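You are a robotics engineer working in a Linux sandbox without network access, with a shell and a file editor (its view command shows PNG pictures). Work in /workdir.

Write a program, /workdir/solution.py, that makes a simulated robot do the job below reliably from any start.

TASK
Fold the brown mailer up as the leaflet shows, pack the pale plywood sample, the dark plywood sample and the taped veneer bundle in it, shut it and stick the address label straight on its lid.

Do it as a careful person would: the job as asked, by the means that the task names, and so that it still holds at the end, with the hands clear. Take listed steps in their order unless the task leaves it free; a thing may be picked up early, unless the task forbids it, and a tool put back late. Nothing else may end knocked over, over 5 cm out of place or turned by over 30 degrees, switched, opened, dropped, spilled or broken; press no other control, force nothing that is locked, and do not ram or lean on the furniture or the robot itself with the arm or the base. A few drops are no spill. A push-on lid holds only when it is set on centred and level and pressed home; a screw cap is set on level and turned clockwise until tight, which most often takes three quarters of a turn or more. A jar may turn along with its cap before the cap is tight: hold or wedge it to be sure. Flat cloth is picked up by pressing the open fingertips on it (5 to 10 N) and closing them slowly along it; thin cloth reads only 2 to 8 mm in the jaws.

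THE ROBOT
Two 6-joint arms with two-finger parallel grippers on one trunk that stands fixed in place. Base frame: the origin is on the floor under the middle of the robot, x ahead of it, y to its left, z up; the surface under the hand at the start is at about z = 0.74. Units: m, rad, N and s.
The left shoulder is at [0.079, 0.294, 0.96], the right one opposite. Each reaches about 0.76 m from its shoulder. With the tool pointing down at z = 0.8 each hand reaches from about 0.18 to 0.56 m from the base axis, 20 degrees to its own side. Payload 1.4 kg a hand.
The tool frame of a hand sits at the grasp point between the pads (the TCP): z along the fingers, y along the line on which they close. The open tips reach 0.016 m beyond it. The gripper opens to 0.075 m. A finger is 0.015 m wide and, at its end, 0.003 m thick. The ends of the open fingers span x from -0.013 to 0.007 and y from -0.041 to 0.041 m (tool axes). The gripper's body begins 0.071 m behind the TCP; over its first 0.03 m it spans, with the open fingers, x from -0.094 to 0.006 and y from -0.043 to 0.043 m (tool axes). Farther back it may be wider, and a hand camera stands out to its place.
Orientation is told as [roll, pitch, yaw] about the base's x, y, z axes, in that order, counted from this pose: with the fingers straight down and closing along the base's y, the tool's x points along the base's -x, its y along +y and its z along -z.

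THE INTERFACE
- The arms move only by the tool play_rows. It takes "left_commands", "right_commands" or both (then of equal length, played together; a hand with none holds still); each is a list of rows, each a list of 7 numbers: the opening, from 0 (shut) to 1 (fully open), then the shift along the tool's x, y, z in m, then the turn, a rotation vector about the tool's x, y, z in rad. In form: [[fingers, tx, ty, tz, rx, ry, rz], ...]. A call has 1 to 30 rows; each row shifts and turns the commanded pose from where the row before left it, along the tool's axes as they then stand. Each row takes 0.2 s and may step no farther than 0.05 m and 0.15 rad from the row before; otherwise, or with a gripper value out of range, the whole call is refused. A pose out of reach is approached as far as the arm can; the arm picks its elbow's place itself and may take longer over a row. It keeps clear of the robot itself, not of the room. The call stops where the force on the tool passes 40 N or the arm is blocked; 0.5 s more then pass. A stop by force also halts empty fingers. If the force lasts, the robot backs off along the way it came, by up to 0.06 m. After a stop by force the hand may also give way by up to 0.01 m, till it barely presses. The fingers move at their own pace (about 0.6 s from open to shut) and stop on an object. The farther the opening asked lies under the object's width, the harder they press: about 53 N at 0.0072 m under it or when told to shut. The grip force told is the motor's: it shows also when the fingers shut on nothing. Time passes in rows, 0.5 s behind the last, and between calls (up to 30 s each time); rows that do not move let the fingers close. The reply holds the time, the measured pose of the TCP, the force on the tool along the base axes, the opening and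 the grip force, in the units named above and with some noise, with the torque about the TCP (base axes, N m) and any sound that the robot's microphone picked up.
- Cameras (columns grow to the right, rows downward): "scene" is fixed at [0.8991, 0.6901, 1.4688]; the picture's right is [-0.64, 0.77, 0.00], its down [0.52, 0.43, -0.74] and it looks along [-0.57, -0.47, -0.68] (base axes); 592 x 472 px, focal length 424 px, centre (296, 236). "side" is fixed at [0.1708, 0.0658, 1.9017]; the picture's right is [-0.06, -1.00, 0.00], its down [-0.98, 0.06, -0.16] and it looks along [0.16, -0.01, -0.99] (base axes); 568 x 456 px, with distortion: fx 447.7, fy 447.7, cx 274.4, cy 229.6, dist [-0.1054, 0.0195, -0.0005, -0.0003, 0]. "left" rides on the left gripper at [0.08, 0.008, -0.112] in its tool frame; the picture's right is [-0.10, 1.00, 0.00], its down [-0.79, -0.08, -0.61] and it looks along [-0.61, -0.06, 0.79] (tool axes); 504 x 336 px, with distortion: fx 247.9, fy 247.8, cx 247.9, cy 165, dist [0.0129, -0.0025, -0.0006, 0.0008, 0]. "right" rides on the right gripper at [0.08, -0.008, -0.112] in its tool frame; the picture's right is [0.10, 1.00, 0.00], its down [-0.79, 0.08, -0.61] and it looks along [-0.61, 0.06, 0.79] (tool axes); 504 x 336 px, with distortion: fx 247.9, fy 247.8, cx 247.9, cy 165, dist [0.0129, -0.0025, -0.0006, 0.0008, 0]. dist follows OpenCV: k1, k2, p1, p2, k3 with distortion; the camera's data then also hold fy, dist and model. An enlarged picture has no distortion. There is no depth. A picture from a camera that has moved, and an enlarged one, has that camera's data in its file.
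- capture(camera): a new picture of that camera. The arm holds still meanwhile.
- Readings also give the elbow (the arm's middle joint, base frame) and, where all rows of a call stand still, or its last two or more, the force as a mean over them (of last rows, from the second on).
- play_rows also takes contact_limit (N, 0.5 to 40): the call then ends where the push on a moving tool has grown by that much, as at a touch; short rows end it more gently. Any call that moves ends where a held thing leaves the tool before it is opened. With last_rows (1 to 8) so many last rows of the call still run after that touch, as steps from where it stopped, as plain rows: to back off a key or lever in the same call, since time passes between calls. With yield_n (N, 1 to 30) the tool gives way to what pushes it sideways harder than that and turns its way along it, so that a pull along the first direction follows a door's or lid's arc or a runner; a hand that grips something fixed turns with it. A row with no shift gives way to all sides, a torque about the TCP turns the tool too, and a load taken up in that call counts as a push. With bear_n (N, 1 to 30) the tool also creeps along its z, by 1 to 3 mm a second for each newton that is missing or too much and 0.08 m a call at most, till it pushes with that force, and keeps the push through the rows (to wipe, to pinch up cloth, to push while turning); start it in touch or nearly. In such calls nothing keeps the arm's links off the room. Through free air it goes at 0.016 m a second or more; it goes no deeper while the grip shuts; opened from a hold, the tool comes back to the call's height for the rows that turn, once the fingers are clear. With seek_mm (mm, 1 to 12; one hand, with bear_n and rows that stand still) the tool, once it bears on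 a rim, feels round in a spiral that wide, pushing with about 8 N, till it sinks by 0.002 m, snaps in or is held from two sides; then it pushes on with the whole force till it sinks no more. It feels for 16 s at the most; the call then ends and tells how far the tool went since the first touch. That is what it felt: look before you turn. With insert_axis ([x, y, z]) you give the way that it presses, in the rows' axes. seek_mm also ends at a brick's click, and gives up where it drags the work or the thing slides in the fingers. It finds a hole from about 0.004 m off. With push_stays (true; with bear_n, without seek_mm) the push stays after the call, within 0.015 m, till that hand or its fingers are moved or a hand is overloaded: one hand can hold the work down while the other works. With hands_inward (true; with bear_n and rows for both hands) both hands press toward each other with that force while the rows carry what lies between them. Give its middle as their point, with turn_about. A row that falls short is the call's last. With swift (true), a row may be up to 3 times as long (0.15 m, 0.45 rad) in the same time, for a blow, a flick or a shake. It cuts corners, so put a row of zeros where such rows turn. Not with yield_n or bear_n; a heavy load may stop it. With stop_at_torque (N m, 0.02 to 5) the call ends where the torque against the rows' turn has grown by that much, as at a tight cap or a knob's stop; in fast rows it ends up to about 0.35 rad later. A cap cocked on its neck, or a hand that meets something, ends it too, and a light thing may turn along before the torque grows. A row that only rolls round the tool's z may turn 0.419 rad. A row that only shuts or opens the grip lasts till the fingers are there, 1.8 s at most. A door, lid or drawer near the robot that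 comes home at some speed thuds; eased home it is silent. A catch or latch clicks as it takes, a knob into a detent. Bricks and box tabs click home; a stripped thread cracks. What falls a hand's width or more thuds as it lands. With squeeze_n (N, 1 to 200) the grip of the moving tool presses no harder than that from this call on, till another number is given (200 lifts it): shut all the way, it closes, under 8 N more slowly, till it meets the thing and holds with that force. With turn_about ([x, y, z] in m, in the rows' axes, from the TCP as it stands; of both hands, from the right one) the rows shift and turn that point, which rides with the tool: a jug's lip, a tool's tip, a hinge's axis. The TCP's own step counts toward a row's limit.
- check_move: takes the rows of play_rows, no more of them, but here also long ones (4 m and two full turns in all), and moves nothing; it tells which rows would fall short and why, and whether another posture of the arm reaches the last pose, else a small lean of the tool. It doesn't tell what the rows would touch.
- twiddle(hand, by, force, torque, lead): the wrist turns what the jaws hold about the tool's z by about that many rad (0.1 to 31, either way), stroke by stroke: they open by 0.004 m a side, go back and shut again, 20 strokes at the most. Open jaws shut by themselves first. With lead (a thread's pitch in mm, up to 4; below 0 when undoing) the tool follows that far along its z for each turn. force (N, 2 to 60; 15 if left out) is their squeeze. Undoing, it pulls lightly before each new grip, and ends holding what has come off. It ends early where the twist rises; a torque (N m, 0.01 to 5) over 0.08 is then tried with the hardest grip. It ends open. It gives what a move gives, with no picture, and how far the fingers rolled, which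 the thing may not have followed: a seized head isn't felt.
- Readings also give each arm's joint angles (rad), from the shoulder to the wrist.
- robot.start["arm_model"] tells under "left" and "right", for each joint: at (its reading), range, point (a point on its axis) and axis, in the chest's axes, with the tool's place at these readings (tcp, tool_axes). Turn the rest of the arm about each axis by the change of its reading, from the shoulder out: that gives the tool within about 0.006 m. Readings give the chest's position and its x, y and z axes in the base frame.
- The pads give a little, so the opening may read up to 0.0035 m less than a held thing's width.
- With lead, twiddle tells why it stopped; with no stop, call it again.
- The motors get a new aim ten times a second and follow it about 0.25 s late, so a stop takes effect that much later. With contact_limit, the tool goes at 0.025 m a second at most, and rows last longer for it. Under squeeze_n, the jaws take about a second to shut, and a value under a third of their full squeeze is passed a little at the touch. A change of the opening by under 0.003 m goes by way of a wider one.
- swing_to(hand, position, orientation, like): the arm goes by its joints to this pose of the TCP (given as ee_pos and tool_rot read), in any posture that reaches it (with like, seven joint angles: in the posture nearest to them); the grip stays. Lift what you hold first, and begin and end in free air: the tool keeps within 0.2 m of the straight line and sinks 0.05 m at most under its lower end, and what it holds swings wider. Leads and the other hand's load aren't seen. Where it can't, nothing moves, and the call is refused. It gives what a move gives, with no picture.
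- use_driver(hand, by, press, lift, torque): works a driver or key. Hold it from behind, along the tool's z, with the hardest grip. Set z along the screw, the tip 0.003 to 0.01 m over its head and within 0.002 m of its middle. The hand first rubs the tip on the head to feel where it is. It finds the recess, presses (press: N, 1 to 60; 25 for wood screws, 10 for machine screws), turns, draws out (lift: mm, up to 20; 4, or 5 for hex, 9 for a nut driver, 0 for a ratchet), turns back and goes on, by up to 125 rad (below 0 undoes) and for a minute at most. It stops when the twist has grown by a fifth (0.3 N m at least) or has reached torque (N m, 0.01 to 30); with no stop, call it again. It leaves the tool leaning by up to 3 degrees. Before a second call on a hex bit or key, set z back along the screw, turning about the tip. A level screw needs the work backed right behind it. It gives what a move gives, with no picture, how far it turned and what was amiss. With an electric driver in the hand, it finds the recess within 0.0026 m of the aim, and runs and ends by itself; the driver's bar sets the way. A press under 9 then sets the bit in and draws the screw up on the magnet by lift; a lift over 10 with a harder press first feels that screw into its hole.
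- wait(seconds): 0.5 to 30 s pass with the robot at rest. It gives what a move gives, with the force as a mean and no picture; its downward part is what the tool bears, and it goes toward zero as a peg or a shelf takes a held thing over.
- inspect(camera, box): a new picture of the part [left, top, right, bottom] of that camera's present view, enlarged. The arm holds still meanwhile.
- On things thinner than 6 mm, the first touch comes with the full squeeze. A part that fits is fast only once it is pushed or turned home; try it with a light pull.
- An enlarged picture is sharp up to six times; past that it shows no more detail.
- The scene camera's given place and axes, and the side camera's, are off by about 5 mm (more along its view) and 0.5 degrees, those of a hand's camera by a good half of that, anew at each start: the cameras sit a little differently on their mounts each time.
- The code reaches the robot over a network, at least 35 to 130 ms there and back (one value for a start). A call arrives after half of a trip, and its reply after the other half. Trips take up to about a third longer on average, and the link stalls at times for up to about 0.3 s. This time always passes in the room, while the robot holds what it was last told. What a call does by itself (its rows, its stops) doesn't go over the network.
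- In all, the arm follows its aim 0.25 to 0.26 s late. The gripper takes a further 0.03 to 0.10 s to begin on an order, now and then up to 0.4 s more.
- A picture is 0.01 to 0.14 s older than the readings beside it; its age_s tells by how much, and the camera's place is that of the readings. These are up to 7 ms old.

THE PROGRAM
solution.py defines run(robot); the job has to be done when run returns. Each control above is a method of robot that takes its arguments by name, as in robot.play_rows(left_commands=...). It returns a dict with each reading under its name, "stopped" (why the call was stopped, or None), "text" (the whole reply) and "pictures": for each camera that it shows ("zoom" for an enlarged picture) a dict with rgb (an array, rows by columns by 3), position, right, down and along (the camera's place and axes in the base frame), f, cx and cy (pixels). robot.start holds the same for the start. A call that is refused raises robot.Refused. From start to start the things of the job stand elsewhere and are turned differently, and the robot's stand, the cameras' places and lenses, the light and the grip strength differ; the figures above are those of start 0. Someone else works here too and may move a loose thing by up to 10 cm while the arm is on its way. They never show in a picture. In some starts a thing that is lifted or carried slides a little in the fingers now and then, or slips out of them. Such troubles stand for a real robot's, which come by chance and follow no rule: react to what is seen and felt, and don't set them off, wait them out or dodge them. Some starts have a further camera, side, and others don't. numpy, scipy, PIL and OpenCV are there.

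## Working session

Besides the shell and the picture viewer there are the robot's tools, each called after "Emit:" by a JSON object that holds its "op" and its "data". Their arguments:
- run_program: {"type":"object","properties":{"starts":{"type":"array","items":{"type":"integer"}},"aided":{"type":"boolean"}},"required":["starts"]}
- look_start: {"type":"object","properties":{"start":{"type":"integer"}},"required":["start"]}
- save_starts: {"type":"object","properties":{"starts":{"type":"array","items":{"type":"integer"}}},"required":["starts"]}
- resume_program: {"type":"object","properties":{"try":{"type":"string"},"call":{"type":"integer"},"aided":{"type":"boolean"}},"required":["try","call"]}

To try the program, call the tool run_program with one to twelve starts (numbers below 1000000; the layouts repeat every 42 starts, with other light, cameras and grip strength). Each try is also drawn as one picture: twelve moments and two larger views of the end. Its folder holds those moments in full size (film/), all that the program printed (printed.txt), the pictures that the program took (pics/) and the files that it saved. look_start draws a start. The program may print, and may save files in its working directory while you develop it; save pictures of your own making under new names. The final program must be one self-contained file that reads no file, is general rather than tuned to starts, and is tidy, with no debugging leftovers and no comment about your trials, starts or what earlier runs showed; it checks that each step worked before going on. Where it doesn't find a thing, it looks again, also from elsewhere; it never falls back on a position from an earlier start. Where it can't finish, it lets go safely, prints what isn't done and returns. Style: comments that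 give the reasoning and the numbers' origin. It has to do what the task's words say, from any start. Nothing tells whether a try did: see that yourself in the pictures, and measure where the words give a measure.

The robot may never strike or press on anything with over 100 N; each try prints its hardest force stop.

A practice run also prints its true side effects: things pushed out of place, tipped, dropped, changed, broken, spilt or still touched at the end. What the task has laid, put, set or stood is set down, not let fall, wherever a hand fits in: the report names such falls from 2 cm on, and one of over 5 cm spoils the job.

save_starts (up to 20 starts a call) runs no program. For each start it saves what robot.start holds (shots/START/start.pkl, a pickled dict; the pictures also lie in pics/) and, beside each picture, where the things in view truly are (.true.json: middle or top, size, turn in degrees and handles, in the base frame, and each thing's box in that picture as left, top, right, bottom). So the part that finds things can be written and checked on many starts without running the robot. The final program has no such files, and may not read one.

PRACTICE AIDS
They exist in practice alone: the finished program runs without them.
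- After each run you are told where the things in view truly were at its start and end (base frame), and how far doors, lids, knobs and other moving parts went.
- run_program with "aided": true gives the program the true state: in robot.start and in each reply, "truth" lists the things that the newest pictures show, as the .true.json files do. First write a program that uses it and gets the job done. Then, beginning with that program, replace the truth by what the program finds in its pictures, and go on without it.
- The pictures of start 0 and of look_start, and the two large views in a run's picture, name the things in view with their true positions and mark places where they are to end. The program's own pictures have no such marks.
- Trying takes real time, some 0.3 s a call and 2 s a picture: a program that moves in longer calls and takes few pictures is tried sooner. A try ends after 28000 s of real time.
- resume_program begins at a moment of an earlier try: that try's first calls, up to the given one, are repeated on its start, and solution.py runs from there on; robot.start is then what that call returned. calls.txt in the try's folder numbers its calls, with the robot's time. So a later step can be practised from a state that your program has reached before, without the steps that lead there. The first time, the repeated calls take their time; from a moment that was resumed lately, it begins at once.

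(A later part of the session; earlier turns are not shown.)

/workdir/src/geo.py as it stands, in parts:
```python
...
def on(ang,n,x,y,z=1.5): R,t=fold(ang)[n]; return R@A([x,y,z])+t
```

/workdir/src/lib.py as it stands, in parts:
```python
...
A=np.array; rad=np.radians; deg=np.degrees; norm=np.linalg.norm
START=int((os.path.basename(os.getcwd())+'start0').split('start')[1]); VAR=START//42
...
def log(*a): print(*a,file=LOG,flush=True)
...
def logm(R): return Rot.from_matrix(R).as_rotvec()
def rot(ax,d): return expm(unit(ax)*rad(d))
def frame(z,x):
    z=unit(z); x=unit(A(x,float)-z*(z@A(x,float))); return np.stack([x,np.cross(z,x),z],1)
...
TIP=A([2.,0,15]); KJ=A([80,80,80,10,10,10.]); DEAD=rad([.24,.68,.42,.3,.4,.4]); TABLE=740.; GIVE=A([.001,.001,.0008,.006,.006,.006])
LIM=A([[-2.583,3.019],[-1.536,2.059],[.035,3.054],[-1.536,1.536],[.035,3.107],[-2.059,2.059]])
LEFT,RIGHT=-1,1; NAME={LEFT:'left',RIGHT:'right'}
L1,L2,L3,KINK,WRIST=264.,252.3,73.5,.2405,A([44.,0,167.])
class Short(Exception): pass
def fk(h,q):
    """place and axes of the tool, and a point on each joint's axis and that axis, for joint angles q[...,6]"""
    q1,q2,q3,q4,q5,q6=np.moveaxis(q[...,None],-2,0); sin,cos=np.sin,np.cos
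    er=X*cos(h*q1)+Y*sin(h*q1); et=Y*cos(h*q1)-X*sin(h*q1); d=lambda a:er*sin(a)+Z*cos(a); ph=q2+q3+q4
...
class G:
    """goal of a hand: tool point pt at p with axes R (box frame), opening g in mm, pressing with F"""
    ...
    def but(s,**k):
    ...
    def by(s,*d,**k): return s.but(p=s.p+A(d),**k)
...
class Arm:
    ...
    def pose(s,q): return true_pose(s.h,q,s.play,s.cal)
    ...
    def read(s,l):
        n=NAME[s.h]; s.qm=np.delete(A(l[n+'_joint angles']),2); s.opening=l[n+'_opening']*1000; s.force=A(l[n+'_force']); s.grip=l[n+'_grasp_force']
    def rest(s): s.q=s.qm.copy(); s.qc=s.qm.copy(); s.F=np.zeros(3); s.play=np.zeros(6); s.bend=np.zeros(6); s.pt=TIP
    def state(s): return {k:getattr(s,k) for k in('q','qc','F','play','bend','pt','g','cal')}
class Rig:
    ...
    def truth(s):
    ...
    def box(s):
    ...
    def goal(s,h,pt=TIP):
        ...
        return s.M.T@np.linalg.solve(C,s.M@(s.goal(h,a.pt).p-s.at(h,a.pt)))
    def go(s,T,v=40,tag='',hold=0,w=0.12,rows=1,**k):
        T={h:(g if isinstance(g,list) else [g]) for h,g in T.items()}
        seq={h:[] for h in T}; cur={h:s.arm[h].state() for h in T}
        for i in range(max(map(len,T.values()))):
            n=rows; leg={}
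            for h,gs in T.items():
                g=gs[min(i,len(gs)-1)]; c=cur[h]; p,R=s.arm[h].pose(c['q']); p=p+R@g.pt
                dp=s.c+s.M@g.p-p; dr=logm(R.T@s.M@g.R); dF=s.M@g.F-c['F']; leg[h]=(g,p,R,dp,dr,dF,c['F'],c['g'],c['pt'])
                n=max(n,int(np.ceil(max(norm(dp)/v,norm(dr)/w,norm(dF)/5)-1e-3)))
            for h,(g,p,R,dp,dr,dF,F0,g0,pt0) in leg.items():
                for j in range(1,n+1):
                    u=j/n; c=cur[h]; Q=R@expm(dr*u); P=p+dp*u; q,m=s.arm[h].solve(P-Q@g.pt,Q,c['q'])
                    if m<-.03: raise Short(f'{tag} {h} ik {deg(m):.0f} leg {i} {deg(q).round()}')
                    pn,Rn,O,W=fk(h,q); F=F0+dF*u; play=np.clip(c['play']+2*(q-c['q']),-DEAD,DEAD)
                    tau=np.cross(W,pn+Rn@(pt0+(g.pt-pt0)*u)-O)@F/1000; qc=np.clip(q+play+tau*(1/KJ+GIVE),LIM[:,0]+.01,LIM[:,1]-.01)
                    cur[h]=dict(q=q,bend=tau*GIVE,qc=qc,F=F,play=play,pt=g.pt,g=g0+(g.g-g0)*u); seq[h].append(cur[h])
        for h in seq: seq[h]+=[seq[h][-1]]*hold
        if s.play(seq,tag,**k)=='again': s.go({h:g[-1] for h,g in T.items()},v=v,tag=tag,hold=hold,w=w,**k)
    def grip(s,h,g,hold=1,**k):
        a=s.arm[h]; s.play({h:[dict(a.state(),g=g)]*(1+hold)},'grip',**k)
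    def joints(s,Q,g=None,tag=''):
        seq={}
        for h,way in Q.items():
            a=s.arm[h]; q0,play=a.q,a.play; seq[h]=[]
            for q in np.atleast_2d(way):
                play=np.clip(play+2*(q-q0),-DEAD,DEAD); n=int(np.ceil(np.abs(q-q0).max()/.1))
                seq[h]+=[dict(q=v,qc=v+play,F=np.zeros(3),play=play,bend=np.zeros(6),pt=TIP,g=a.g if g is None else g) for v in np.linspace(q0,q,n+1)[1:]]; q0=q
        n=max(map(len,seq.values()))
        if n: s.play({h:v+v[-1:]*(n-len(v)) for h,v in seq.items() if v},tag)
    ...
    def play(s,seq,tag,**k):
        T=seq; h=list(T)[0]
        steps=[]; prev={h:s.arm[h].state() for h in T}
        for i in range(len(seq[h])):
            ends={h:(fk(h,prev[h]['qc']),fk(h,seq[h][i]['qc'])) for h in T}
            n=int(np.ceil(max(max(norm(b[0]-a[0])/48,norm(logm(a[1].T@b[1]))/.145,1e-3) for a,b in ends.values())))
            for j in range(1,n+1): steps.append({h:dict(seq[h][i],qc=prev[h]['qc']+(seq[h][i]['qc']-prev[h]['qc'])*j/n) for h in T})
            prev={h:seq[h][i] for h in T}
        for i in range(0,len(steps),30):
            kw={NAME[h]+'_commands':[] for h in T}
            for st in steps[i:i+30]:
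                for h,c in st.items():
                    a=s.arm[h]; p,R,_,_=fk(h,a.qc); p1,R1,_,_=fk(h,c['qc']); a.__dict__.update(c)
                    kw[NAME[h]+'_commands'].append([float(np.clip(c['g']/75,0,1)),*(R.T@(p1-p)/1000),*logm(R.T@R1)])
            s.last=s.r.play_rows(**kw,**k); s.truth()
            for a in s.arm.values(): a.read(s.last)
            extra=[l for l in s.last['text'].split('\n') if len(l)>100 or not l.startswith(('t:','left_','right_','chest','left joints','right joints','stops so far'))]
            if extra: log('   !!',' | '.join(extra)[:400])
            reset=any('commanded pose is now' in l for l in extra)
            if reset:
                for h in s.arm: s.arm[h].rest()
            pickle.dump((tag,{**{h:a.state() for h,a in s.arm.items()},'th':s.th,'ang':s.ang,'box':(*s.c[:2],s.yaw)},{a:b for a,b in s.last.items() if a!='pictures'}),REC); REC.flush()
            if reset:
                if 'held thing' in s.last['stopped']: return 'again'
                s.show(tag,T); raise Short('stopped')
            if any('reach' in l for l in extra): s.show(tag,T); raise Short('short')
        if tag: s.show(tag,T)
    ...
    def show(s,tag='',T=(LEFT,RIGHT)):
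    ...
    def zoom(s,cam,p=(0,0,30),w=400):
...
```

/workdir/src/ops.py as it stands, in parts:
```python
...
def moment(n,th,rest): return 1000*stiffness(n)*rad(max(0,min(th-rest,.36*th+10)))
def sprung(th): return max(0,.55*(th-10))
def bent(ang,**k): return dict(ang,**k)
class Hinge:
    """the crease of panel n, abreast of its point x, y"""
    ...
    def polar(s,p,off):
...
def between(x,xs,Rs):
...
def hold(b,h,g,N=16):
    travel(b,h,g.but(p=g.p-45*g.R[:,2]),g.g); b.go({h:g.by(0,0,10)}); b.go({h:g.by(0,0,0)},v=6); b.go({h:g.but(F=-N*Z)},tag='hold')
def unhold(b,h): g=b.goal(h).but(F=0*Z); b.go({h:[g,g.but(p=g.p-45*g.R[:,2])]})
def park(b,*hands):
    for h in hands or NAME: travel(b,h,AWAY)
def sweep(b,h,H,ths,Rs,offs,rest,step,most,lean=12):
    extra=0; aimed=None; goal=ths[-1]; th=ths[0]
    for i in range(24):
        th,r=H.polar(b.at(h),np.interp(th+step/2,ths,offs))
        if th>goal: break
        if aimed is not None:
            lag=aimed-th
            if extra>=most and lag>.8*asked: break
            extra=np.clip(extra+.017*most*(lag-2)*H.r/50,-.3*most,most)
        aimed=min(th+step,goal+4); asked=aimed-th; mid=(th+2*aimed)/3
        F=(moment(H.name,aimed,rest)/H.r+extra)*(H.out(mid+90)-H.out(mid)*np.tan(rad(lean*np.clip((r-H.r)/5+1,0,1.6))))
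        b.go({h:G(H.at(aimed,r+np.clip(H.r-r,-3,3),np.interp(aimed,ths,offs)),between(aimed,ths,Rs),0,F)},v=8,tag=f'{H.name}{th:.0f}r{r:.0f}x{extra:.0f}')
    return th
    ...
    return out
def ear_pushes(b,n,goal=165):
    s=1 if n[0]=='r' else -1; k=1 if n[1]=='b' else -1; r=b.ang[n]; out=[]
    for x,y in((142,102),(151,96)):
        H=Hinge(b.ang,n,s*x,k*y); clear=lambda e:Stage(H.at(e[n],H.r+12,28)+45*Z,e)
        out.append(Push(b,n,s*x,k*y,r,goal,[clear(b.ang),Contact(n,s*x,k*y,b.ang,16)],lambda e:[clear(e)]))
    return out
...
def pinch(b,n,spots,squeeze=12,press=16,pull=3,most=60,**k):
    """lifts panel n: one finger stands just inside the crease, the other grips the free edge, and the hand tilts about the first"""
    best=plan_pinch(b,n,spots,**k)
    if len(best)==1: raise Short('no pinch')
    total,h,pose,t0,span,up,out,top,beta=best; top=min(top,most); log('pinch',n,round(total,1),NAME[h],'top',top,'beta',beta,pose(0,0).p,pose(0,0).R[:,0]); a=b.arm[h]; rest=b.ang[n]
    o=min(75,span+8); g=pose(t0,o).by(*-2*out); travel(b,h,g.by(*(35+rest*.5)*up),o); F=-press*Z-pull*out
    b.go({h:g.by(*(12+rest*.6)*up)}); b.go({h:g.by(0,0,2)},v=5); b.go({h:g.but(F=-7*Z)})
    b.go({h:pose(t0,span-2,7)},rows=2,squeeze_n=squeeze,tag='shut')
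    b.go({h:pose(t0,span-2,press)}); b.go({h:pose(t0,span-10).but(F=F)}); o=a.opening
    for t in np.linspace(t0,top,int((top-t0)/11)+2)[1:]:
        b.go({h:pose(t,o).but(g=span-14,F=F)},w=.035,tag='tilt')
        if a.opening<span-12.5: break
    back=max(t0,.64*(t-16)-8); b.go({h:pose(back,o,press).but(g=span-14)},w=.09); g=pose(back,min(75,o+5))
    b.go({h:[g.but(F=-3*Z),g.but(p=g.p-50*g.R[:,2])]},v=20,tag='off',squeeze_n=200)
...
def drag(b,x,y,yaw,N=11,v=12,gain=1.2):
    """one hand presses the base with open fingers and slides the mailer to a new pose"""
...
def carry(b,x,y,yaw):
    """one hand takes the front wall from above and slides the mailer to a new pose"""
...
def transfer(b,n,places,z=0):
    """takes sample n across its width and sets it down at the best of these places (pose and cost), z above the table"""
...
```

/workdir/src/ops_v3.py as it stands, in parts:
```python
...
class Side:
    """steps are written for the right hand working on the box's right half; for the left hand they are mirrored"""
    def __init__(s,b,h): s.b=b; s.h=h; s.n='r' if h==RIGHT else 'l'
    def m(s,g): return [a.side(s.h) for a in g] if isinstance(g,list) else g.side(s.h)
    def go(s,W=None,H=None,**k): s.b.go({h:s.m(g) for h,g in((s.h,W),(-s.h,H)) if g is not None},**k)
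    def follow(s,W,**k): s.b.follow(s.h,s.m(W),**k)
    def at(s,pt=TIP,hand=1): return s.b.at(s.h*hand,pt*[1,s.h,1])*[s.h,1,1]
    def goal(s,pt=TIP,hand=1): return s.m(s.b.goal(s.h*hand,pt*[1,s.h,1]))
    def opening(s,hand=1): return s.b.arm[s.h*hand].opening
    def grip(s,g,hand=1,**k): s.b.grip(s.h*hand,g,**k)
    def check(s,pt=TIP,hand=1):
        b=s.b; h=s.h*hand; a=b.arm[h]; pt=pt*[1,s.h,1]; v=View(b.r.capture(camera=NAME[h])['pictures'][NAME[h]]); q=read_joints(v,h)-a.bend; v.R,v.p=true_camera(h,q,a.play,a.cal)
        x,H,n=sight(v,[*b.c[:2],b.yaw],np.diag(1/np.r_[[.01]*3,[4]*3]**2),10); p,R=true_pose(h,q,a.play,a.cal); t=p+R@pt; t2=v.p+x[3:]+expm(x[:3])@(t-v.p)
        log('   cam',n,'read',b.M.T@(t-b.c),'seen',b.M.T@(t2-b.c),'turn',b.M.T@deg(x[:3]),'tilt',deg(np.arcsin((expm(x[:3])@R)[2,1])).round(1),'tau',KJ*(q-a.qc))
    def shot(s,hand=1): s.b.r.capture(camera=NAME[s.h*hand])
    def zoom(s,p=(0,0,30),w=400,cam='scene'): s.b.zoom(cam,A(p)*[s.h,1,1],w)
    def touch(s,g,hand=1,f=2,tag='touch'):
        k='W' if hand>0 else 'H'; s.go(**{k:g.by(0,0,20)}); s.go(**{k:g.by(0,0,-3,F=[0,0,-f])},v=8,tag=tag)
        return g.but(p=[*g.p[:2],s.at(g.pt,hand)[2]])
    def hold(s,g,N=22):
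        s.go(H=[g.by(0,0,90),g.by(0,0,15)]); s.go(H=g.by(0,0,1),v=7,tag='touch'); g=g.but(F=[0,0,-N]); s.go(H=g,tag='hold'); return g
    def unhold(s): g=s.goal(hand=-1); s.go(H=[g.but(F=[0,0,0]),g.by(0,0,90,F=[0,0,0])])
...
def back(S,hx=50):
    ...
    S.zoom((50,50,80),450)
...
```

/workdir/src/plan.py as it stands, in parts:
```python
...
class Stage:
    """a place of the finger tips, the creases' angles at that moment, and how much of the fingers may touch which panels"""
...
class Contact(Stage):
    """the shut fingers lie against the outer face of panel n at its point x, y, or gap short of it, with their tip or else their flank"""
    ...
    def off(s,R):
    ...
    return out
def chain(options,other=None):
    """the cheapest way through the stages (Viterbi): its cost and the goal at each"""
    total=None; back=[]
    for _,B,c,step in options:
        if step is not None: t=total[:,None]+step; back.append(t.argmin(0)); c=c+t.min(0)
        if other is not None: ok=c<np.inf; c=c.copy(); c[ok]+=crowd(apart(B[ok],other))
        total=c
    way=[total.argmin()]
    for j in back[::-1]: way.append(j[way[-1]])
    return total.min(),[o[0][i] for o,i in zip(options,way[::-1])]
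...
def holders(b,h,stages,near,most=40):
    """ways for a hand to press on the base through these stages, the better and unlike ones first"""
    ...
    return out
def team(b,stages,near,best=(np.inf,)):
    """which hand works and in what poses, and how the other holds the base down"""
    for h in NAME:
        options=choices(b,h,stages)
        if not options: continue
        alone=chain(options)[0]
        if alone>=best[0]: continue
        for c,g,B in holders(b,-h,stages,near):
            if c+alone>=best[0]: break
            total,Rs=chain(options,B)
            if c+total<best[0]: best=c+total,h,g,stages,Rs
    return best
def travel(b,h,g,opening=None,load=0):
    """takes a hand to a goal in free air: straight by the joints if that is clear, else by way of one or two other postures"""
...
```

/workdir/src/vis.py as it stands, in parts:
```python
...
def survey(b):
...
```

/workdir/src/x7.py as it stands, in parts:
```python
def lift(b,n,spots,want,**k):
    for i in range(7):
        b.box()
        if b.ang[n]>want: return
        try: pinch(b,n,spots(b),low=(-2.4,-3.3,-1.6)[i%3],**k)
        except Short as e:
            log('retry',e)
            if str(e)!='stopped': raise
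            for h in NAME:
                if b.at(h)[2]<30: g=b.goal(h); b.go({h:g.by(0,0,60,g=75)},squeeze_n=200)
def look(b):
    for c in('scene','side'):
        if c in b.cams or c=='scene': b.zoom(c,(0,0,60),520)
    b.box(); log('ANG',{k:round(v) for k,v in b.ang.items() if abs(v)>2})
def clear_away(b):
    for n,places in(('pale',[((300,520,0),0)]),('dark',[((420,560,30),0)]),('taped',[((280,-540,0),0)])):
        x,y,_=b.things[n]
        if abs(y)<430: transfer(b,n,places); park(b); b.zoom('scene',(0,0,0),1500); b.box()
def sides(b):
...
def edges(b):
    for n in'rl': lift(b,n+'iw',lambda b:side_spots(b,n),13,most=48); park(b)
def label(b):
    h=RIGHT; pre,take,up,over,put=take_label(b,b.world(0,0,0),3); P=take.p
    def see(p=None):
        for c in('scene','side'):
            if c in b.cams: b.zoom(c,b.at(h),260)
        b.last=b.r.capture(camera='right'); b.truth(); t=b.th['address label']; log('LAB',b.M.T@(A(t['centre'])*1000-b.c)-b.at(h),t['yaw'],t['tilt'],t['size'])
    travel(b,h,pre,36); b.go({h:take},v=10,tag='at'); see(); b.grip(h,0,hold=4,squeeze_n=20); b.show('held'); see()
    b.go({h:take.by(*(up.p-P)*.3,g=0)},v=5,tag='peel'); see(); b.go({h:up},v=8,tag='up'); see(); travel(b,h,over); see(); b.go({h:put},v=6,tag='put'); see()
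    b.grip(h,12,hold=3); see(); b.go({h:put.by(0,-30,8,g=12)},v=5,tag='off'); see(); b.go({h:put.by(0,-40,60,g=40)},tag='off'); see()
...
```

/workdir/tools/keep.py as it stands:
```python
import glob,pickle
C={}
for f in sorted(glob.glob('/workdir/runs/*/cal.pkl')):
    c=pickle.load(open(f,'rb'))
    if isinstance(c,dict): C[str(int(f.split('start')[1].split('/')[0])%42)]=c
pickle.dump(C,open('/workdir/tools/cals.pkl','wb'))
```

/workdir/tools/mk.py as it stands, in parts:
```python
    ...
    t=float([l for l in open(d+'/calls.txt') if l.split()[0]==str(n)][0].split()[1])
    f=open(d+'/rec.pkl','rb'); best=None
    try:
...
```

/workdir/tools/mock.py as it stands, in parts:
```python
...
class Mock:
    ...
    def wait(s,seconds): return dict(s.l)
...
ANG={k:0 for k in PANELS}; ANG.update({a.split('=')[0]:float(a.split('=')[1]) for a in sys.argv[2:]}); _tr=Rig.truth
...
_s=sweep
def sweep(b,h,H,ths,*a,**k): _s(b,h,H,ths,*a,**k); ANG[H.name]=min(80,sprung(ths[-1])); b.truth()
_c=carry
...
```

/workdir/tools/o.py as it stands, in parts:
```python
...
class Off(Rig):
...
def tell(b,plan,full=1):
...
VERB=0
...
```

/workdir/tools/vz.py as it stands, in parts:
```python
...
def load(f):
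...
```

View /workdir/view/s.png

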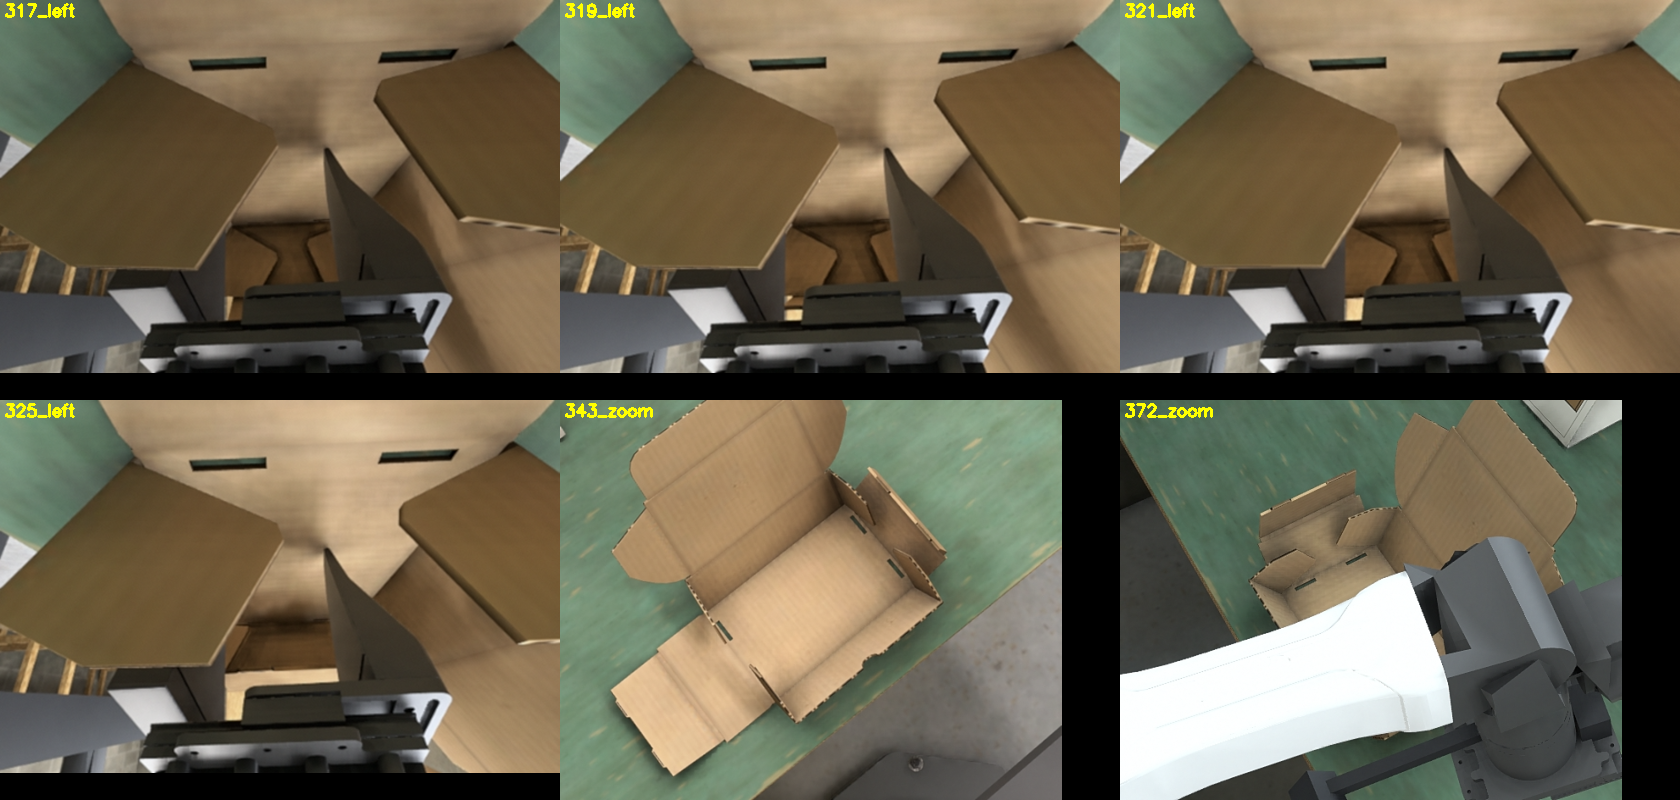

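```bash
cd /workdir; export OMP_NUM_THREADS=1
cat > /tmp/a.py <<'E'
exec(open('/workdir/tools/o.py').read())
import glob
rows=[]
for d in sorted(glob.glob('runs/04[2-7]*')):
    f=open(d+'/rec.pkl','rb'); prev=None
    try:
        while 1:
            tag,st,l=pickle.load(f); cur={}
            for h in NAME:
                qm=np.delete(A(l[NAME[h]+'_joint angles']),2); p,R,_,_=fk(h,st[h]['qc']); p1,R1,_,_=fk(h,qm); cur[h]=(norm(p-p1),deg(norm(logm(R.T@R1))),deg(np.abs(st[h]['qc']-qm)).round())
            if l['stopped'] and prev: 
                h=LEFT if 'left hand' in l['stopped'] else RIGHT
                if 'held' not in l['stopped']: print(d[5:],tag,l['stopped'][:75].replace('stopped in',''),'| before',round(prev[h][0]),round(prev[h][1]),prev[h][2])
            else: rows+=[(c[0],c[1],d[5:],tag,c[2]) for c in cur.values()]
            prev=cur
    except EOFError: pass
for k in(0,1):
    print(); [print(round(r[0]),round(r[1]),*r[2:]) for r in sorted(rows,key=lambda r:-r[k])[:6]]
E
python3 /tmp/a.py
```

```text
042_start33 grip  row 1 (right hand): the force on the tool passed its limit at 40 | before 86 16 [0. 6. 3. 6. 2. 1.]
043_start117 drag  row 5 (left hand): the force on the tool passed its limit at 40  | before 81 9 [0. 7. 3. 2. 4. 0.]
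044_start117 tilt  row 6 (right hand): the arm was blocked; the commanded pose is n | before 99 18 [ 1.  4.  3. 11.  1.  0.]
044_start75 tilt  row 4 (right hand): the arm was blocked (hand on something outsi | before 0 0 [0. 0. 0. 0. 0. 0.]
045_start33   row 23 (left hand): the arm was blocked (arm near the other arm) | before 105 22 [20. 14.  1.  4. 22. 22.]
046_start117   row 2 (left hand): the arm was blocked (hand on something outsid | before 58 10 [0. 3. 2. 5. 1. 0.]
046_start117   row 2 (left hand): the arm was blocked (hand on something outsid | before 55 9 [0. 4. 2. 4. 1. 0.]
046_start33   row 4 (right hand): the arm was blocked (hand on something outsi | before 111 20 [ 2.  5.  5. 10.  0.  2.]
046_start33   row 4 (right hand): the arm was blocked (hand on something outsi | before 109 20 [ 1.  6.  4. 10.  2.  0.]
046_start33   row 4 (right hand): the arm was blocked (hand on something outsi | before 113 21 [ 1.  6.  4. 11.  1.  1.]
046_start33   row 4 (right hand): the arm was blocked (hand on something outsi | before 114 21 [ 2.  5.  4. 10.  1.  1.]
046_start75   row 1 (right hand): the force on the tool passed its limit at 40 | before 81 15 [0. 6. 3. 6. 1. 1.]
046_start75   row 1 (right hand): the force on the tool passed its limit at 40 | before 81 14 [0. 6. 3. 5. 2. 1.]
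046_start75   row 2 (right hand): the force on the tool passed its limit at 40 | before 55 8 [0. 5. 2. 1. 4. 0.]
047_start117 in  row 3 (left hand): the force on the tool passed its limit at 40  | before 2 1 [0. 1. 0. 0. 0. 0.]
047_start37 tilt  row 6 (right hand): the arm was blocked (hand on something outsi | before 104 18 [1. 5. 4. 8. 1. 1.]
047_start41 tilt  row 6 (right hand): the arm was blocked (hand on something outsi | before 114 20 [ 1.  5.  4. 11.  1.  1.]
047_start75 drag  row 15 (right hand): the force on the tool passed its limit at 4 | before 41 7 [0. 4. 2. 1. 3. 1.]

133 26 045_start33  [ 1.  0.  5. 20.  4.  2.]
131 26 045_start33 grip [ 1.  0.  6. 19.  3.  2.]
129 26 045_start33  [ 1.  1.  5. 19.  3.  1.]
128 25 045_start33 grip [ 1.  1.  5. 19.  2.  1.]
121 21 046_start117  [ 0.  6.  4. 11.  1.  0.]
121 21 046_start117  [ 0.  6.  4. 11.  1.  1.]

133 26 045_start33  [ 1.  0.  5. 20.  4.  2.]
129 26 045_start33  [ 1.  1.  5. 19.  3.  1.]
131 26 045_start33 grip [ 1.  0.  6. 19.  3.  2.]
128 25 045_start33 grip [ 1.  1.  5. 19.  2.  1.]
118 23 045_start33  [ 1.  1.  5. 17.  4.  2.]
119 23 045_start33  [ 2.  1.  5. 17.  4.  3.]
```

```bash
cd /workdir; export OMP_NUM_THREADS=1
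python3 - <<'E'
def sub(f,a,b,n=1):
    s=open(f).read(); assert a in s,(f,a); open(f,'w').write(s.replace(a,b) if n==0 else s.replace(a,b,n))
L='src/lib.py'
sub(L,"s.bend=np.zeros(6); s.pt=TIP\n","s.bend=np.zeros(6); s.trim=np.zeros(6); s.pt=TIP\n")
sub(L,"('q','qc','F','play','bend','pt','g','cal')","('q','qc','F','play','bend','trim','pt','g','cal')")
sub(L,"""tau=np.cross(W,pn+Rn@(pt0+(g.pt-pt0)*u)-O)@F/1000; qc=np.clip(q+play+tau*(1/KJ+GIVE),LIM[:,0]+.01,LIM[:,1]-.01)
                    cur[h]=dict(q=q,bend=tau*GIVE,""","""J=np.cross(W,pn+Rn@(pt0+(g.pt-pt0)*u)-O); tau=J@F/1000; tau*=min(1,92/(norm(tau*(1/KJ+GIVE)@J)+1e-6))
                    qc=np.clip(q+play+c['trim']+tau*(1/KJ+GIVE),LIM[:,0]+.01,LIM[:,1]-.01)
                    cur[h]=dict(q=q,bend=tau*GIVE,trim=c['trim'],""")
sub(L,"play=play,bend=np.zeros(6),pt=TIP","play=play,bend=np.zeros(6),trim=np.zeros(6),pt=TIP")
sub(L,"    def grip(s,h,g,hold=1,**k):","""    def exact(s,h,g,within=1.2,**k):
        \"\"\"goes to a goal in free air and takes out what the joints' friction leaves\"\"\"
        s.go({h:g},**k); a=s.arm[h]
        for _ in range(4):
            if max(norm(s.at(h,pt)-s.goal(h,pt).p) for pt in(TIP+Y*a.g/2,TIP-Y*a.g/2))<within: break
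            e=np.clip(a.q-a.qm,-.02,.02); s.play({h:[dict(a.state(),trim=a.trim+e,qc=a.qc+e)]},'')
    def grip(s,h,g,hold=1,**k):""")
# a force stop resets both arms: take up the goals again
sub(L,"rows=1,**k):","rows=1,tries=1,**k):")
sub(L,"""        if s.play(seq,tag,**k)=='again': s.go({h:g[-1] for h,g in T.items()},v=v,tag=tag,hold=hold,w=w,**k)""",
"""        others={h:s.goal(h,a.pt) for h,a in s.arm.items() if h not in T and a.F.any()}
        try: s.play(seq,tag,**k)
        except Stopped:
            if not tries: raise
            if others: s.go(others,tries=0)
            left={h:g[int(np.argmin([norm(e.p-s.at(h,e.pt)) for e in g])):] for h,g in T.items()}; s.go(left,v=v*.7,tag=tag,hold=hold,w=w,tries=tries-1,**k)""")
sub(L,"class Short(Exception): pass","class Short(Exception): pass\nclass Stopped(Short): pass")
sub(L,"""            if reset:
                if 'held thing' in s.last['stopped']: return 'again'
                s.show(tag,T); raise Short('stopped')""","""            if reset: s.show(tag,T); log('   q',deg(s.arm[h].qm).round()); raise Stopped('stopped')""")
sub(L,"""a=s.arm[h]; s.play({h:[dict(a.state(),g=g)]*(1+hold)},'grip',**k)""","""a=s.arm[h]; s.go({h:s.goal(h,a.pt).but(g=g)},hold=hold,**k)""")
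P='src/plan.py'
sub(P,"def chain(options,other=None):","def chain(options,other=None,held=99):")
sub(P,"    for _,B,c,step in options:","    for i,(_,B,c,step) in enumerate(options):")
sub(P,"if other is not None: ok=","if other is not None and i<held: ok=")
sub(P,"def team(b,stages,near,best=(np.inf,)):","def team(b,stages,near,best=(np.inf,),held=99):")
sub(P,"holders(b,-h,stages,near):","holders(b,-h,stages[:held],near):")
sub(P,"chain(options,B)\n","chain(options,B,held)\n")
s=open('src/ops.py').read(); i=s.index("def sweep("); j=s.index("def ear_pushes")
s=s[:i]+'''def sweep(b,h,H,ths,Rs,offs,rest,step,most,goal,extra=0,lean=12,more=lambda th:0):
    aimed=None; th=ths[0]
    for i in range(24):
        th,r=H.polar(b.at(h),np.interp(th+step/2,ths,offs))
        if th>goal: break
        if aimed is not None:
            lag=aimed-th
            if extra>=most and lag>.8*asked: break
            extra=np.clip(extra+.017*most*(lag-2)*H.r/50,-.3*most,most)
        aimed=min(th+step,goal+4); asked=aimed-th; mid=(th+2*aimed)/3
        F=((moment(H.name,aimed,rest)+more(aimed))/H.r+extra)*(H.out(mid+90)-H.out(mid)*np.tan(rad(lean*np.clip((r-H.r)/5+1,0,1.6))))
        b.go({h:G(H.at(aimed,r+np.clip(H.r-r,-3,3),np.interp(aimed,ths,offs)),between(aimed,ths,Rs),0,F)},v=8,tag=f'{H.name}{th:.0f}r{r:.0f}x{extra:.0f}')
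    return th,extra
ALONE=143
class Push:
    """a fold by one finger tip at the panel's point x, y: the way in, the sweep from first to goal, and the way back out"""
    def __init__(s,b,n,x,y,first,goal,enter,leave,also=(),along=lambda th,held:{}):
        s.H=Hinge(b.ang,n,x,y); s.wall=n in('fw','bw'); s.k=len(enter); mid=min(goal,ALONE) if s.wall else goal
        s.ths=np.linspace(first,mid,int((mid-first)/24)+2); s.held=s.k+len(s.ths) if goal>mid else 99; s.mid=mid
        if goal>mid: s.ths=np.r_[s.ths,np.linspace(mid,goal,3)[1:]]
        ears=lambda a:{k+n[0]+'e':min(a,b.ang[k+n[0]+'e']) for k in'rl'} if s.wall else {}; low=lambda th:-min(85,max(0,th-141)*4)
        s.after=bent(b.ang,**{n:max(sprung(goal),b.ang[n])},**ears(-sprung(-low(goal))))
        at=lambda th,gap,held,a:Contact(n,x,y,bent(b.ang,**{n:th},**along(th,held),**ears(a)),gap,also,most=np.interp(th,[60,110],[30,13]) if also else 13); back=np.linspace(goal,s.after[n],4)[1:]
        out=lambda th,gap:at(th,gap,goal==mid,min(low(th),-sprung(-low(goal))))
        s.stages=enter+[at(th,0,th<=mid,low(th)) for th in s.ths]+[out(th,2) for th in back[:-1]]+[out(back[-1],10)]+leave(s.after)
def plan_push(b,pushes,near):
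    best=(np.inf,)
    for p in pushes: best=team(b,p.stages,lambda P:near(P,p),best,p.held)
    if len(best)==1: return None
    return *best,[p for p in pushes if p.stages is best[3]][0]
def push(b,pushes,near,step=14,most=7,dwell=0):
    plan=plan_push(b,pushes,near)
    if not plan: raise Short('no plan')
    cost,h,g,stages,goals,p=plan; n=p.H.name; rest=b.ang[n]; j=p.k+len(p.ths); log('plan',n,round(cost,1),NAME[h],p.H.x,'hold',g.p,g.R[:,2].round(1),g.g)
    travel(b,h,goals[0],0); hold(b,-h,g)
    for s,e in zip(stages[1:p.k+1],goals[1:]):
        if e.p[2]<9 and not isinstance(s,Contact): b.exact(h,e,1.5,v=15,tag='in')
        else: b.go({h:e.but(F=s.n*moment(n,s.ang[n],rest)/norm(e.p-p.H.c)) if isinstance(s,Contact) else e},v=10 if isinstance(s,Contact) else 20,tag='in')
    arc=p.H,p.ths,[e.R for e in goals[p.k:j]],[s.off(e.R[None])[0] for s,e in zip(stages[p.k:j],goals[p.k:])],rest
    th,extra=sweep(b,h,*arc,step,most,p.mid)
    if p.held<99:
        unhold(b,-h,110); park(b,-h); b.show('alone'); sweep(b,h,*arc,8,14,p.ths[-1],extra,more=lambda th:np.interp(th,[141,152],[0,300]))
    b.zoom('scene',p.H.c,400); b.show('top')
    while dwell>0: b.last=b.r.wait(seconds=min(30,dwell)); dwell-=30
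    b.go({h:goals[j:]},v=18,tag='out')
    if p.held==99: unhold(b,-h)
def front_pushes(b,goal=140):
    r=b.ang['fw']; a=bent(b.ang,fw=max(r,14))
    return [Push(b,'fw',x,-116,max(r+8,32),goal,[Stage([x,-142,60],b.ang),Stage([x,-138,8],b.ang),Stage([x,-119,6.5+max(0,r-20)*.6],a,{'fw':12})],
                 lambda e:[Stage([x,-105,100],e)]) for x in(45,-45)]
def back_pushes(b,goal=140,x=80,give=.5):
    r=b.ang['bw']; out=[]
    for s,n in((1,'r'),(-1,'l')):
        lid=('l',n+'lw',n+'be'); P=lambda ang,x,y,z:on(ang,'bw',s*x,y,z); soft={k:60 for k in('bw',*lid)}
        enter=[Stage(P(b.ang,200,160,30),b.ang),Stage(P(b.ang,165,150,-14),b.ang),Stage(P(b.ang,125,140,-22),b.ang,soft),Stage(P(bent(b.ang,bw=max(r,48)),98,126,-24),bent(b.ang,bw=max(r,48)),soft)]
        out.append(Push(b,'bw',s*x,116,max(r,62),goal,enter,lambda e:[Stage(P(e,130,136,-22),e,soft),Stage(P(e,190,140,-20),e)],lid,lambda th,held:{'l':b.ang['l']-give*max(0,th-110)*held}))
    return out
'''+s[j:]
s=s.replace("def unhold(b,h): g=b.goal(h).but(F=0*Z); b.go({h:[g,g.but(p=g.p-45*g.R[:,2])]})","def unhold(b,h,far=45): g=b.goal(h).but(F=0*Z); b.go({h:[g,g.but(p=g.p-far*g.R[:,2])]})")
s=s.replace("b.go({h:g.by(0,0,2)},v=5); b.go({h:g.but(F=-7*Z)})","b.exact(h,g.by(0,0,4),v=5); b.go({h:g.but(F=-7*Z)},rows=2)")
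open('src/ops.py','w').write(s)
sub('tools/mock.py',"_s(b,h,H,ths,*a,**k); ANG[H.name]=min(80,sprung(ths[-1])); b.truth()","r=_s(b,h,H,ths,*a,**k); ANG[H.name]=min(88,sprung(ths[-1])); b.truth(); return r")
E
cat > /tmp/a.py <<'E'
exec(open('/workdir/tools/o.py').read()); VERB=0
for pose in((410,20,-111),(400,30,-90)):
    b=Off(pose,bw=30); tell(b,plan_push(b,back_pushes(b,168),near_hinge),pose[2]==-111)
    b=Off(pose,bw=84,fw=16,rbe=-40,lbe=-40); tell(b,plan_push(b,front_pushes(b,168),near_hinge),0)
b=Off((430,0,-90),bw=84,fw=84,rbe=-40,lbe=-40,rfe=-40,lfe=-40,riw=17,liw=17)
for n in('rbe','rfe'): tell(b,plan_push(b,ear_pushes(b,n,150),near_hinge),0)
E
python3 /tmp/a.py
```

```text
16.1 right hold (array([ 66. , -44. ,   4.5]), '(48,60,90)', 0)
   [200. 133.  75.] (60,180,90) [-11.  42. 107.  15.  31.  19.] 0.0 {} 235 {} 
   [165. 146.  32.] (60,180,90) [ -7.  51. 103.   3.  33.  27.] 0.0 {} 216 {} 
   [125. 141.  20.] (60,180,90) [ -1.  54. 102.  -6.  35.  35.] 0.0 {} 188 {} 
   [ 98. 124.  32.] (72,-174,90) [  1.  59. 102. -20.  24.  42.] 0.2 {} 181 {} 
   [80. 92. 47.] (72,-149,105) [ 5. 77. 54. 63. 19.  0.] 0.0 {} 194 {} off4
   [80. 74. 55.] (60,-152,90) [ 8. 59. 79. 40. 30.  3.] 0.0 {} 172 {} off4
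   [80. 55. 56.] (48,-164,75) [ 13.  42. 100.  18.  45.  11.] 0.0 {} 135 {} off4
   [80. 36. 50.] (48,-164,75) [ 15.  40. 106.  13.  45.  13.] 0.0 {} 118 {} off3
   [80. 21. 38.] (48,180,60) [ 18.  33. 125. -13.  55.  21.] 0.0 {} 82 {} off3
   [80. 14. 29.] (48,164,45) [ 24.  29. 136. -30.  69.  25.] 0.1 {} 57 {'l': (-0.7, 70), 'tf': (-1.8, 123), 'rlw': (0.1, 123)} off3
   [80.  9. 17.] (48,164,45) [ 25.  32. 137. -33.  70.  25.] 0.0 {} 56 {'l': (-1.8, 56), 'tf': (-1.4, 91), 'rlw': (-0.5, 70)} off3
   [80. 24. 41.] (48,164,45) [ 23.  27. 134. -26.  68.  24.] 0.0 {} 61 {'l': (0.0, 129), 'tf': (0.2, 129)} off4
   [80. 46. 54.] (48,180,60) [ 16.  33. 119.  -5.  54.  18.] 0.0 {} 102 {} off4
   [80. 80. 55.] (48,-164,75) [11. 46. 93. 24. 44.  8.] 0.3 {} 155 {} off4
   [130.  89.  75.] (48,-164,75) [ 5. 42. 95. 33. 43. -1.] 0.0 {} 195 {} 
   [190.  87.  79.] (48,-164,75) [ -3.  39.  99.  40.  42. -12.] 0.0 {} 228 {} 
21.8 right hold (array([-22. ,  22. ,   4.5]), '(12,90,-90)', 0)
21.2 right hold (array([ 66. , -44. ,   4.5]), '(36,90,90)', 0)
26.5 left hold (array([44. , 22. ,  4.5]), '(36,180,-45)', 0)
14.0 right hold (array([-66. , -22. ,   4.5]), '(14,105,0)', 56)
7.5 right hold (array([-66. , -44. ,   4.5]), '(0,0,-90)', 56)
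```

```bash
cd /workdir; export OMP_NUM_THREADS=1; python3 - <<'E'
s=open('src/x7.py').read(); s=s[:s.index('def label(b)')]
s=s.replace("(300,520,0)","(420,440,0)").replace("(420,560,30)","(540,540,30)").replace("if abs(y)<430:","if abs(y)<300:").replace("if str(e)!='stopped': raise","if not isinstance(e,Stopped): raise")
s+='''def clamp_scan(b):
    h=RIGHT; a=b.arm[h]; beta=(0,13,26)[VAR%3]; trials=[(x,S,t0,N) for x in(114,126) for S in(14,35) for t0,N in((0,5),(-1.5,5),(0,10))]
    for k,(x,S,t0,N) in enumerate(trials+[(116,25,0,7)]):
      try:
        b.box(); R0=frame(-Z*np.cos(rad(beta))-X*np.sin(rad(beta)),X); low=5*np.sin(rad(beta))
        P=lambda t,o,F=0,y=64.6,z=.5:G([x,y,z+low],rot(X,t)@R0,o,-F*Z,TIP-Y*np.sign(R0[1,1])*(o/2+1.2))
        travel(b,h,P(t0,68,0,59,25),68); b.go({h:P(t0,68,0,59,14)}); b.exact(h,P(t0,68,0,59,7),v=5); d=b.at(h,a.pt)-b.goal(h,a.pt).p; b.go({h:P(t0,68,N,59,2.7)},rows=2); z0=b.at(h,a.pt)
        b.go({h:P(t0,56,N)},rows=3,squeeze_n=S); b.go({h:P(t0,56,N).but(g=44)},hold=2); o=a.opening; z1=b.at(h,P(0,56).pt); r=[]
        for t in((6,13) if k<len(trials) else(10,20,30,40,50,58)): b.go({h:P(t,56,5).but(g=44)},w=.04); r+=[f"{b.ang['bw']:.0f},{b.ang['rbe']:.0f}/{a.opening:.0f}"]
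        if k==len(trials): b.zoom('scene',(100,90,20),300); b.go({h:P(20,56,4).but(g=44)},w=.09); g=P(20,66); b.go({h:g}); b.go({h:g.by(0,0,50)}); r+=[b.ang['bw']]
        else:
            b.go({h:P(t0,56,3).but(g=44)},w=.09); b.go({h:P(t0,56,0,z=14).but(g=44)},v=5); r+=[f"up {b.th['brown mailer']['centre'][2]*1000-741:.0f},{b.ang['rbe']:.0f}/{a.opening:.0f}"]; b.go({h:P(t0,56,0,z=3).but(g=44)},v=5)
            g=P(t0,56,0,z=3).but(g=61); b.go({h:[g,g.by(0,0,20)]},v=20,squeeze_n=200)
        log('T',x,S,t0,N,'d',d.round(),'A',z0[1:].round(),'>',z1[1:].round(),'o',round(o),*r)
      except Short as e:
        log('T',x,S,t0,N,e); b.go({h:b.goal(h).by(0,0,30,g=75)},squeeze_n=200)
def law(b):
    lift(b,'fw',front_spots,11); park(b)
    for goal,dwell in((90,0),(90,0),(90,60),(90,0),(138,0),(138,0),(138,60),(100,0)):
        b.box(); push(b,front_pushes(b,goal),near_hinge,dwell=dwell); b.zoom('scene',(0,-90,30),300); r=b.ang['fw']; b.last=b.r.wait(seconds=15); b.truth(); log('LAW',goal,dwell,r,b.ang['fw'])
def run(robot):
    b=Rig(robot)
    try:
        survey(b)
        if START%42!=33: return clamp_scan(b)
        if VAR==0: return law(b)
        goal=(0,168,158,176)[VAR]; clear_away(b); drag(b,410,20,b.yaw,gain=1.4); park(b)
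        lift(b,'bw',back_spots,26); park(b); b.box()
        push(b,back_pushes(b,goal),near_hinge); park(b); look(b)
        lift(b,'fw',front_spots,11); park(b); b.box()
        push(b,front_pushes(b,goal),near_hinge); park(b); look(b)
        carry(b,430,0,-90); park(b); look(b); edges(b)
        for n in('rbe','rfe','lbe','lfe'): b.box(); push(b,ear_pushes(b,n,160 if VAR==3 else 150),near_hinge,25,3); park(b); look(b)
        sides(b)
    except Short as e: log('FAIL',e); look(b)
'''
s=s.replace("    for c in('scene','side'):\n        if c in b.cams or c=='scene': b.zoom(c,(0,0,60),520)","    for c in('side','scene'):\n        if c in b.cams or c=='scene': b.zoom(c,(0,0,60),520)")
open('src/x8.py','w').write(s)
s=open('src/ops.py').read()
s=s.replace("for x,y in((142,102),(151,96)):","for x,y in((150,88),(151,98)):"); open('src/ops.py','w').write(s)
E
python3 tools/mk.py x8; (python3 tools/mock.py 75 | grep -E "FAIL|plan|time"; python3 tools/mock.py 79; grep "^T" /tmp/m_start79/log.txt | tail -2) & python3 tools/mock.py 33 | grep -E "FAIL|plan|time"; wait
```

```text
time 448.1000000000005 cpu 25
plan bw 16.7 right 80 hold [ 66.  -44.    4.5] [ 0.4  0.6 -0.7] 0
plan fw 22.8 left -45 hold [66.  22.   4.5] [-0.4  0.2 -0.9] 0
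plan rbe 8.9 right 151 hold [-66.    0.    4.5] [ 0.5  0.  -0.9] 56
plan rfe 6.2 right 151 hold [-66.    0.    4.5] [ 0.5  0.  -0.9] 56
plan lbe 9.6 left -150 hold [44.   0.   4.5] [-0.5  0.  -0.9] 56
plan lfe 6.7 left -151 hold [66.   0.   4.5] [-0.2 -0.1 -1. ] 56
plan roll r 10.2 right [ 88. -12.  85.] [ 0.   0.3 -0.9] [ 0.  -0.9 -0.3] hold [-44.    0.    4.5] [ 0.5  0.  -0.9] 56
plan roll l 10.2 left [-88. -12.  85.] [ 0.   0.3 -0.9] [ 0.  -0.9 -0.3] hold [44.   0.   4.5] [-0.5  0.  -0.9] 56
time 19.8 cpu 0
FAIL  1 ik -7 leg 0 [ 24.  80.  14.  87.  78. -67.]

T 114 14 0 5 d [0. 0. 0.] A [59.  4.] > [65.  2.] o 44 0,0/44 0,0/44 up 0,0/44
T 114 14 -1.5 5  1 ik -5 leg 0 [ 24.  84.  14.  83.  78. -67.]
time 154.30000000000015 cpu 27
plan fw 4.9 left -45 hold [-22.   44.    4.5] [-0.2 -0.1 -1. ] 56
plan fw 3.8 left 45 hold [66.  44.   4.5] [-0.2 -0.2 -1. ] 56
plan fw 3.8 left 45 hold [66.  44.   4.5] [-0.2 -0.2 -1. ] 56
plan fw 3.8 left 45 hold [66.  44.   4.5] [-0.2 -0.2 -1. ] 56
plan fw 5.3 left 45 hold [66.  44.   4.5] [-0.3 -0.3 -0.9] 56
plan fw 5.0 left 45 hold [66.  44.   4.5] [-0.3 -0.3 -0.9] 56
plan fw 5.0 left 45 hold [66.  44.   4.5] [-0.3 -0.3 -0.9] 56
plan fw 3.6 left 45 hold [66.  22.   4.5] [-0.2 -0.4 -0.9] 56
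```

```bash
cd /workdir; export OMP_NUM_THREADS=1; sed -i 's/        if START%42!=33: return clamp_scan(b)/        if START%42!=33: drag(b,370,0,b.yaw,gain=1.3); park(b); return clamp_scan(b)/' src/x8.py; python3 tools/mk.py x8; python3 tools/mock.py 37 | tail -3;  grep "^T" /tmp/m_start37/log.txt | tail -2
```

```text
drag 0.0 -1 [0.  0.  4.5] [ 0.  0. -1.]
drag 11.8 L[24 -83 4] d[0 0 0] F[0 -1 0] o72 

T 126 35 0 10 d [0. 0. 0.] A [59.  3.] > [65.  1.] o 44 0,0/44 0,0/44 up 0,0/44
T 116 25 0 7 d [0. 0. 0.] A [59.  3.] > [65.  1.] o 44 0,0/44 0,0/44 0,0/44 0,0/44 0,0/44 0,0/44 0
```

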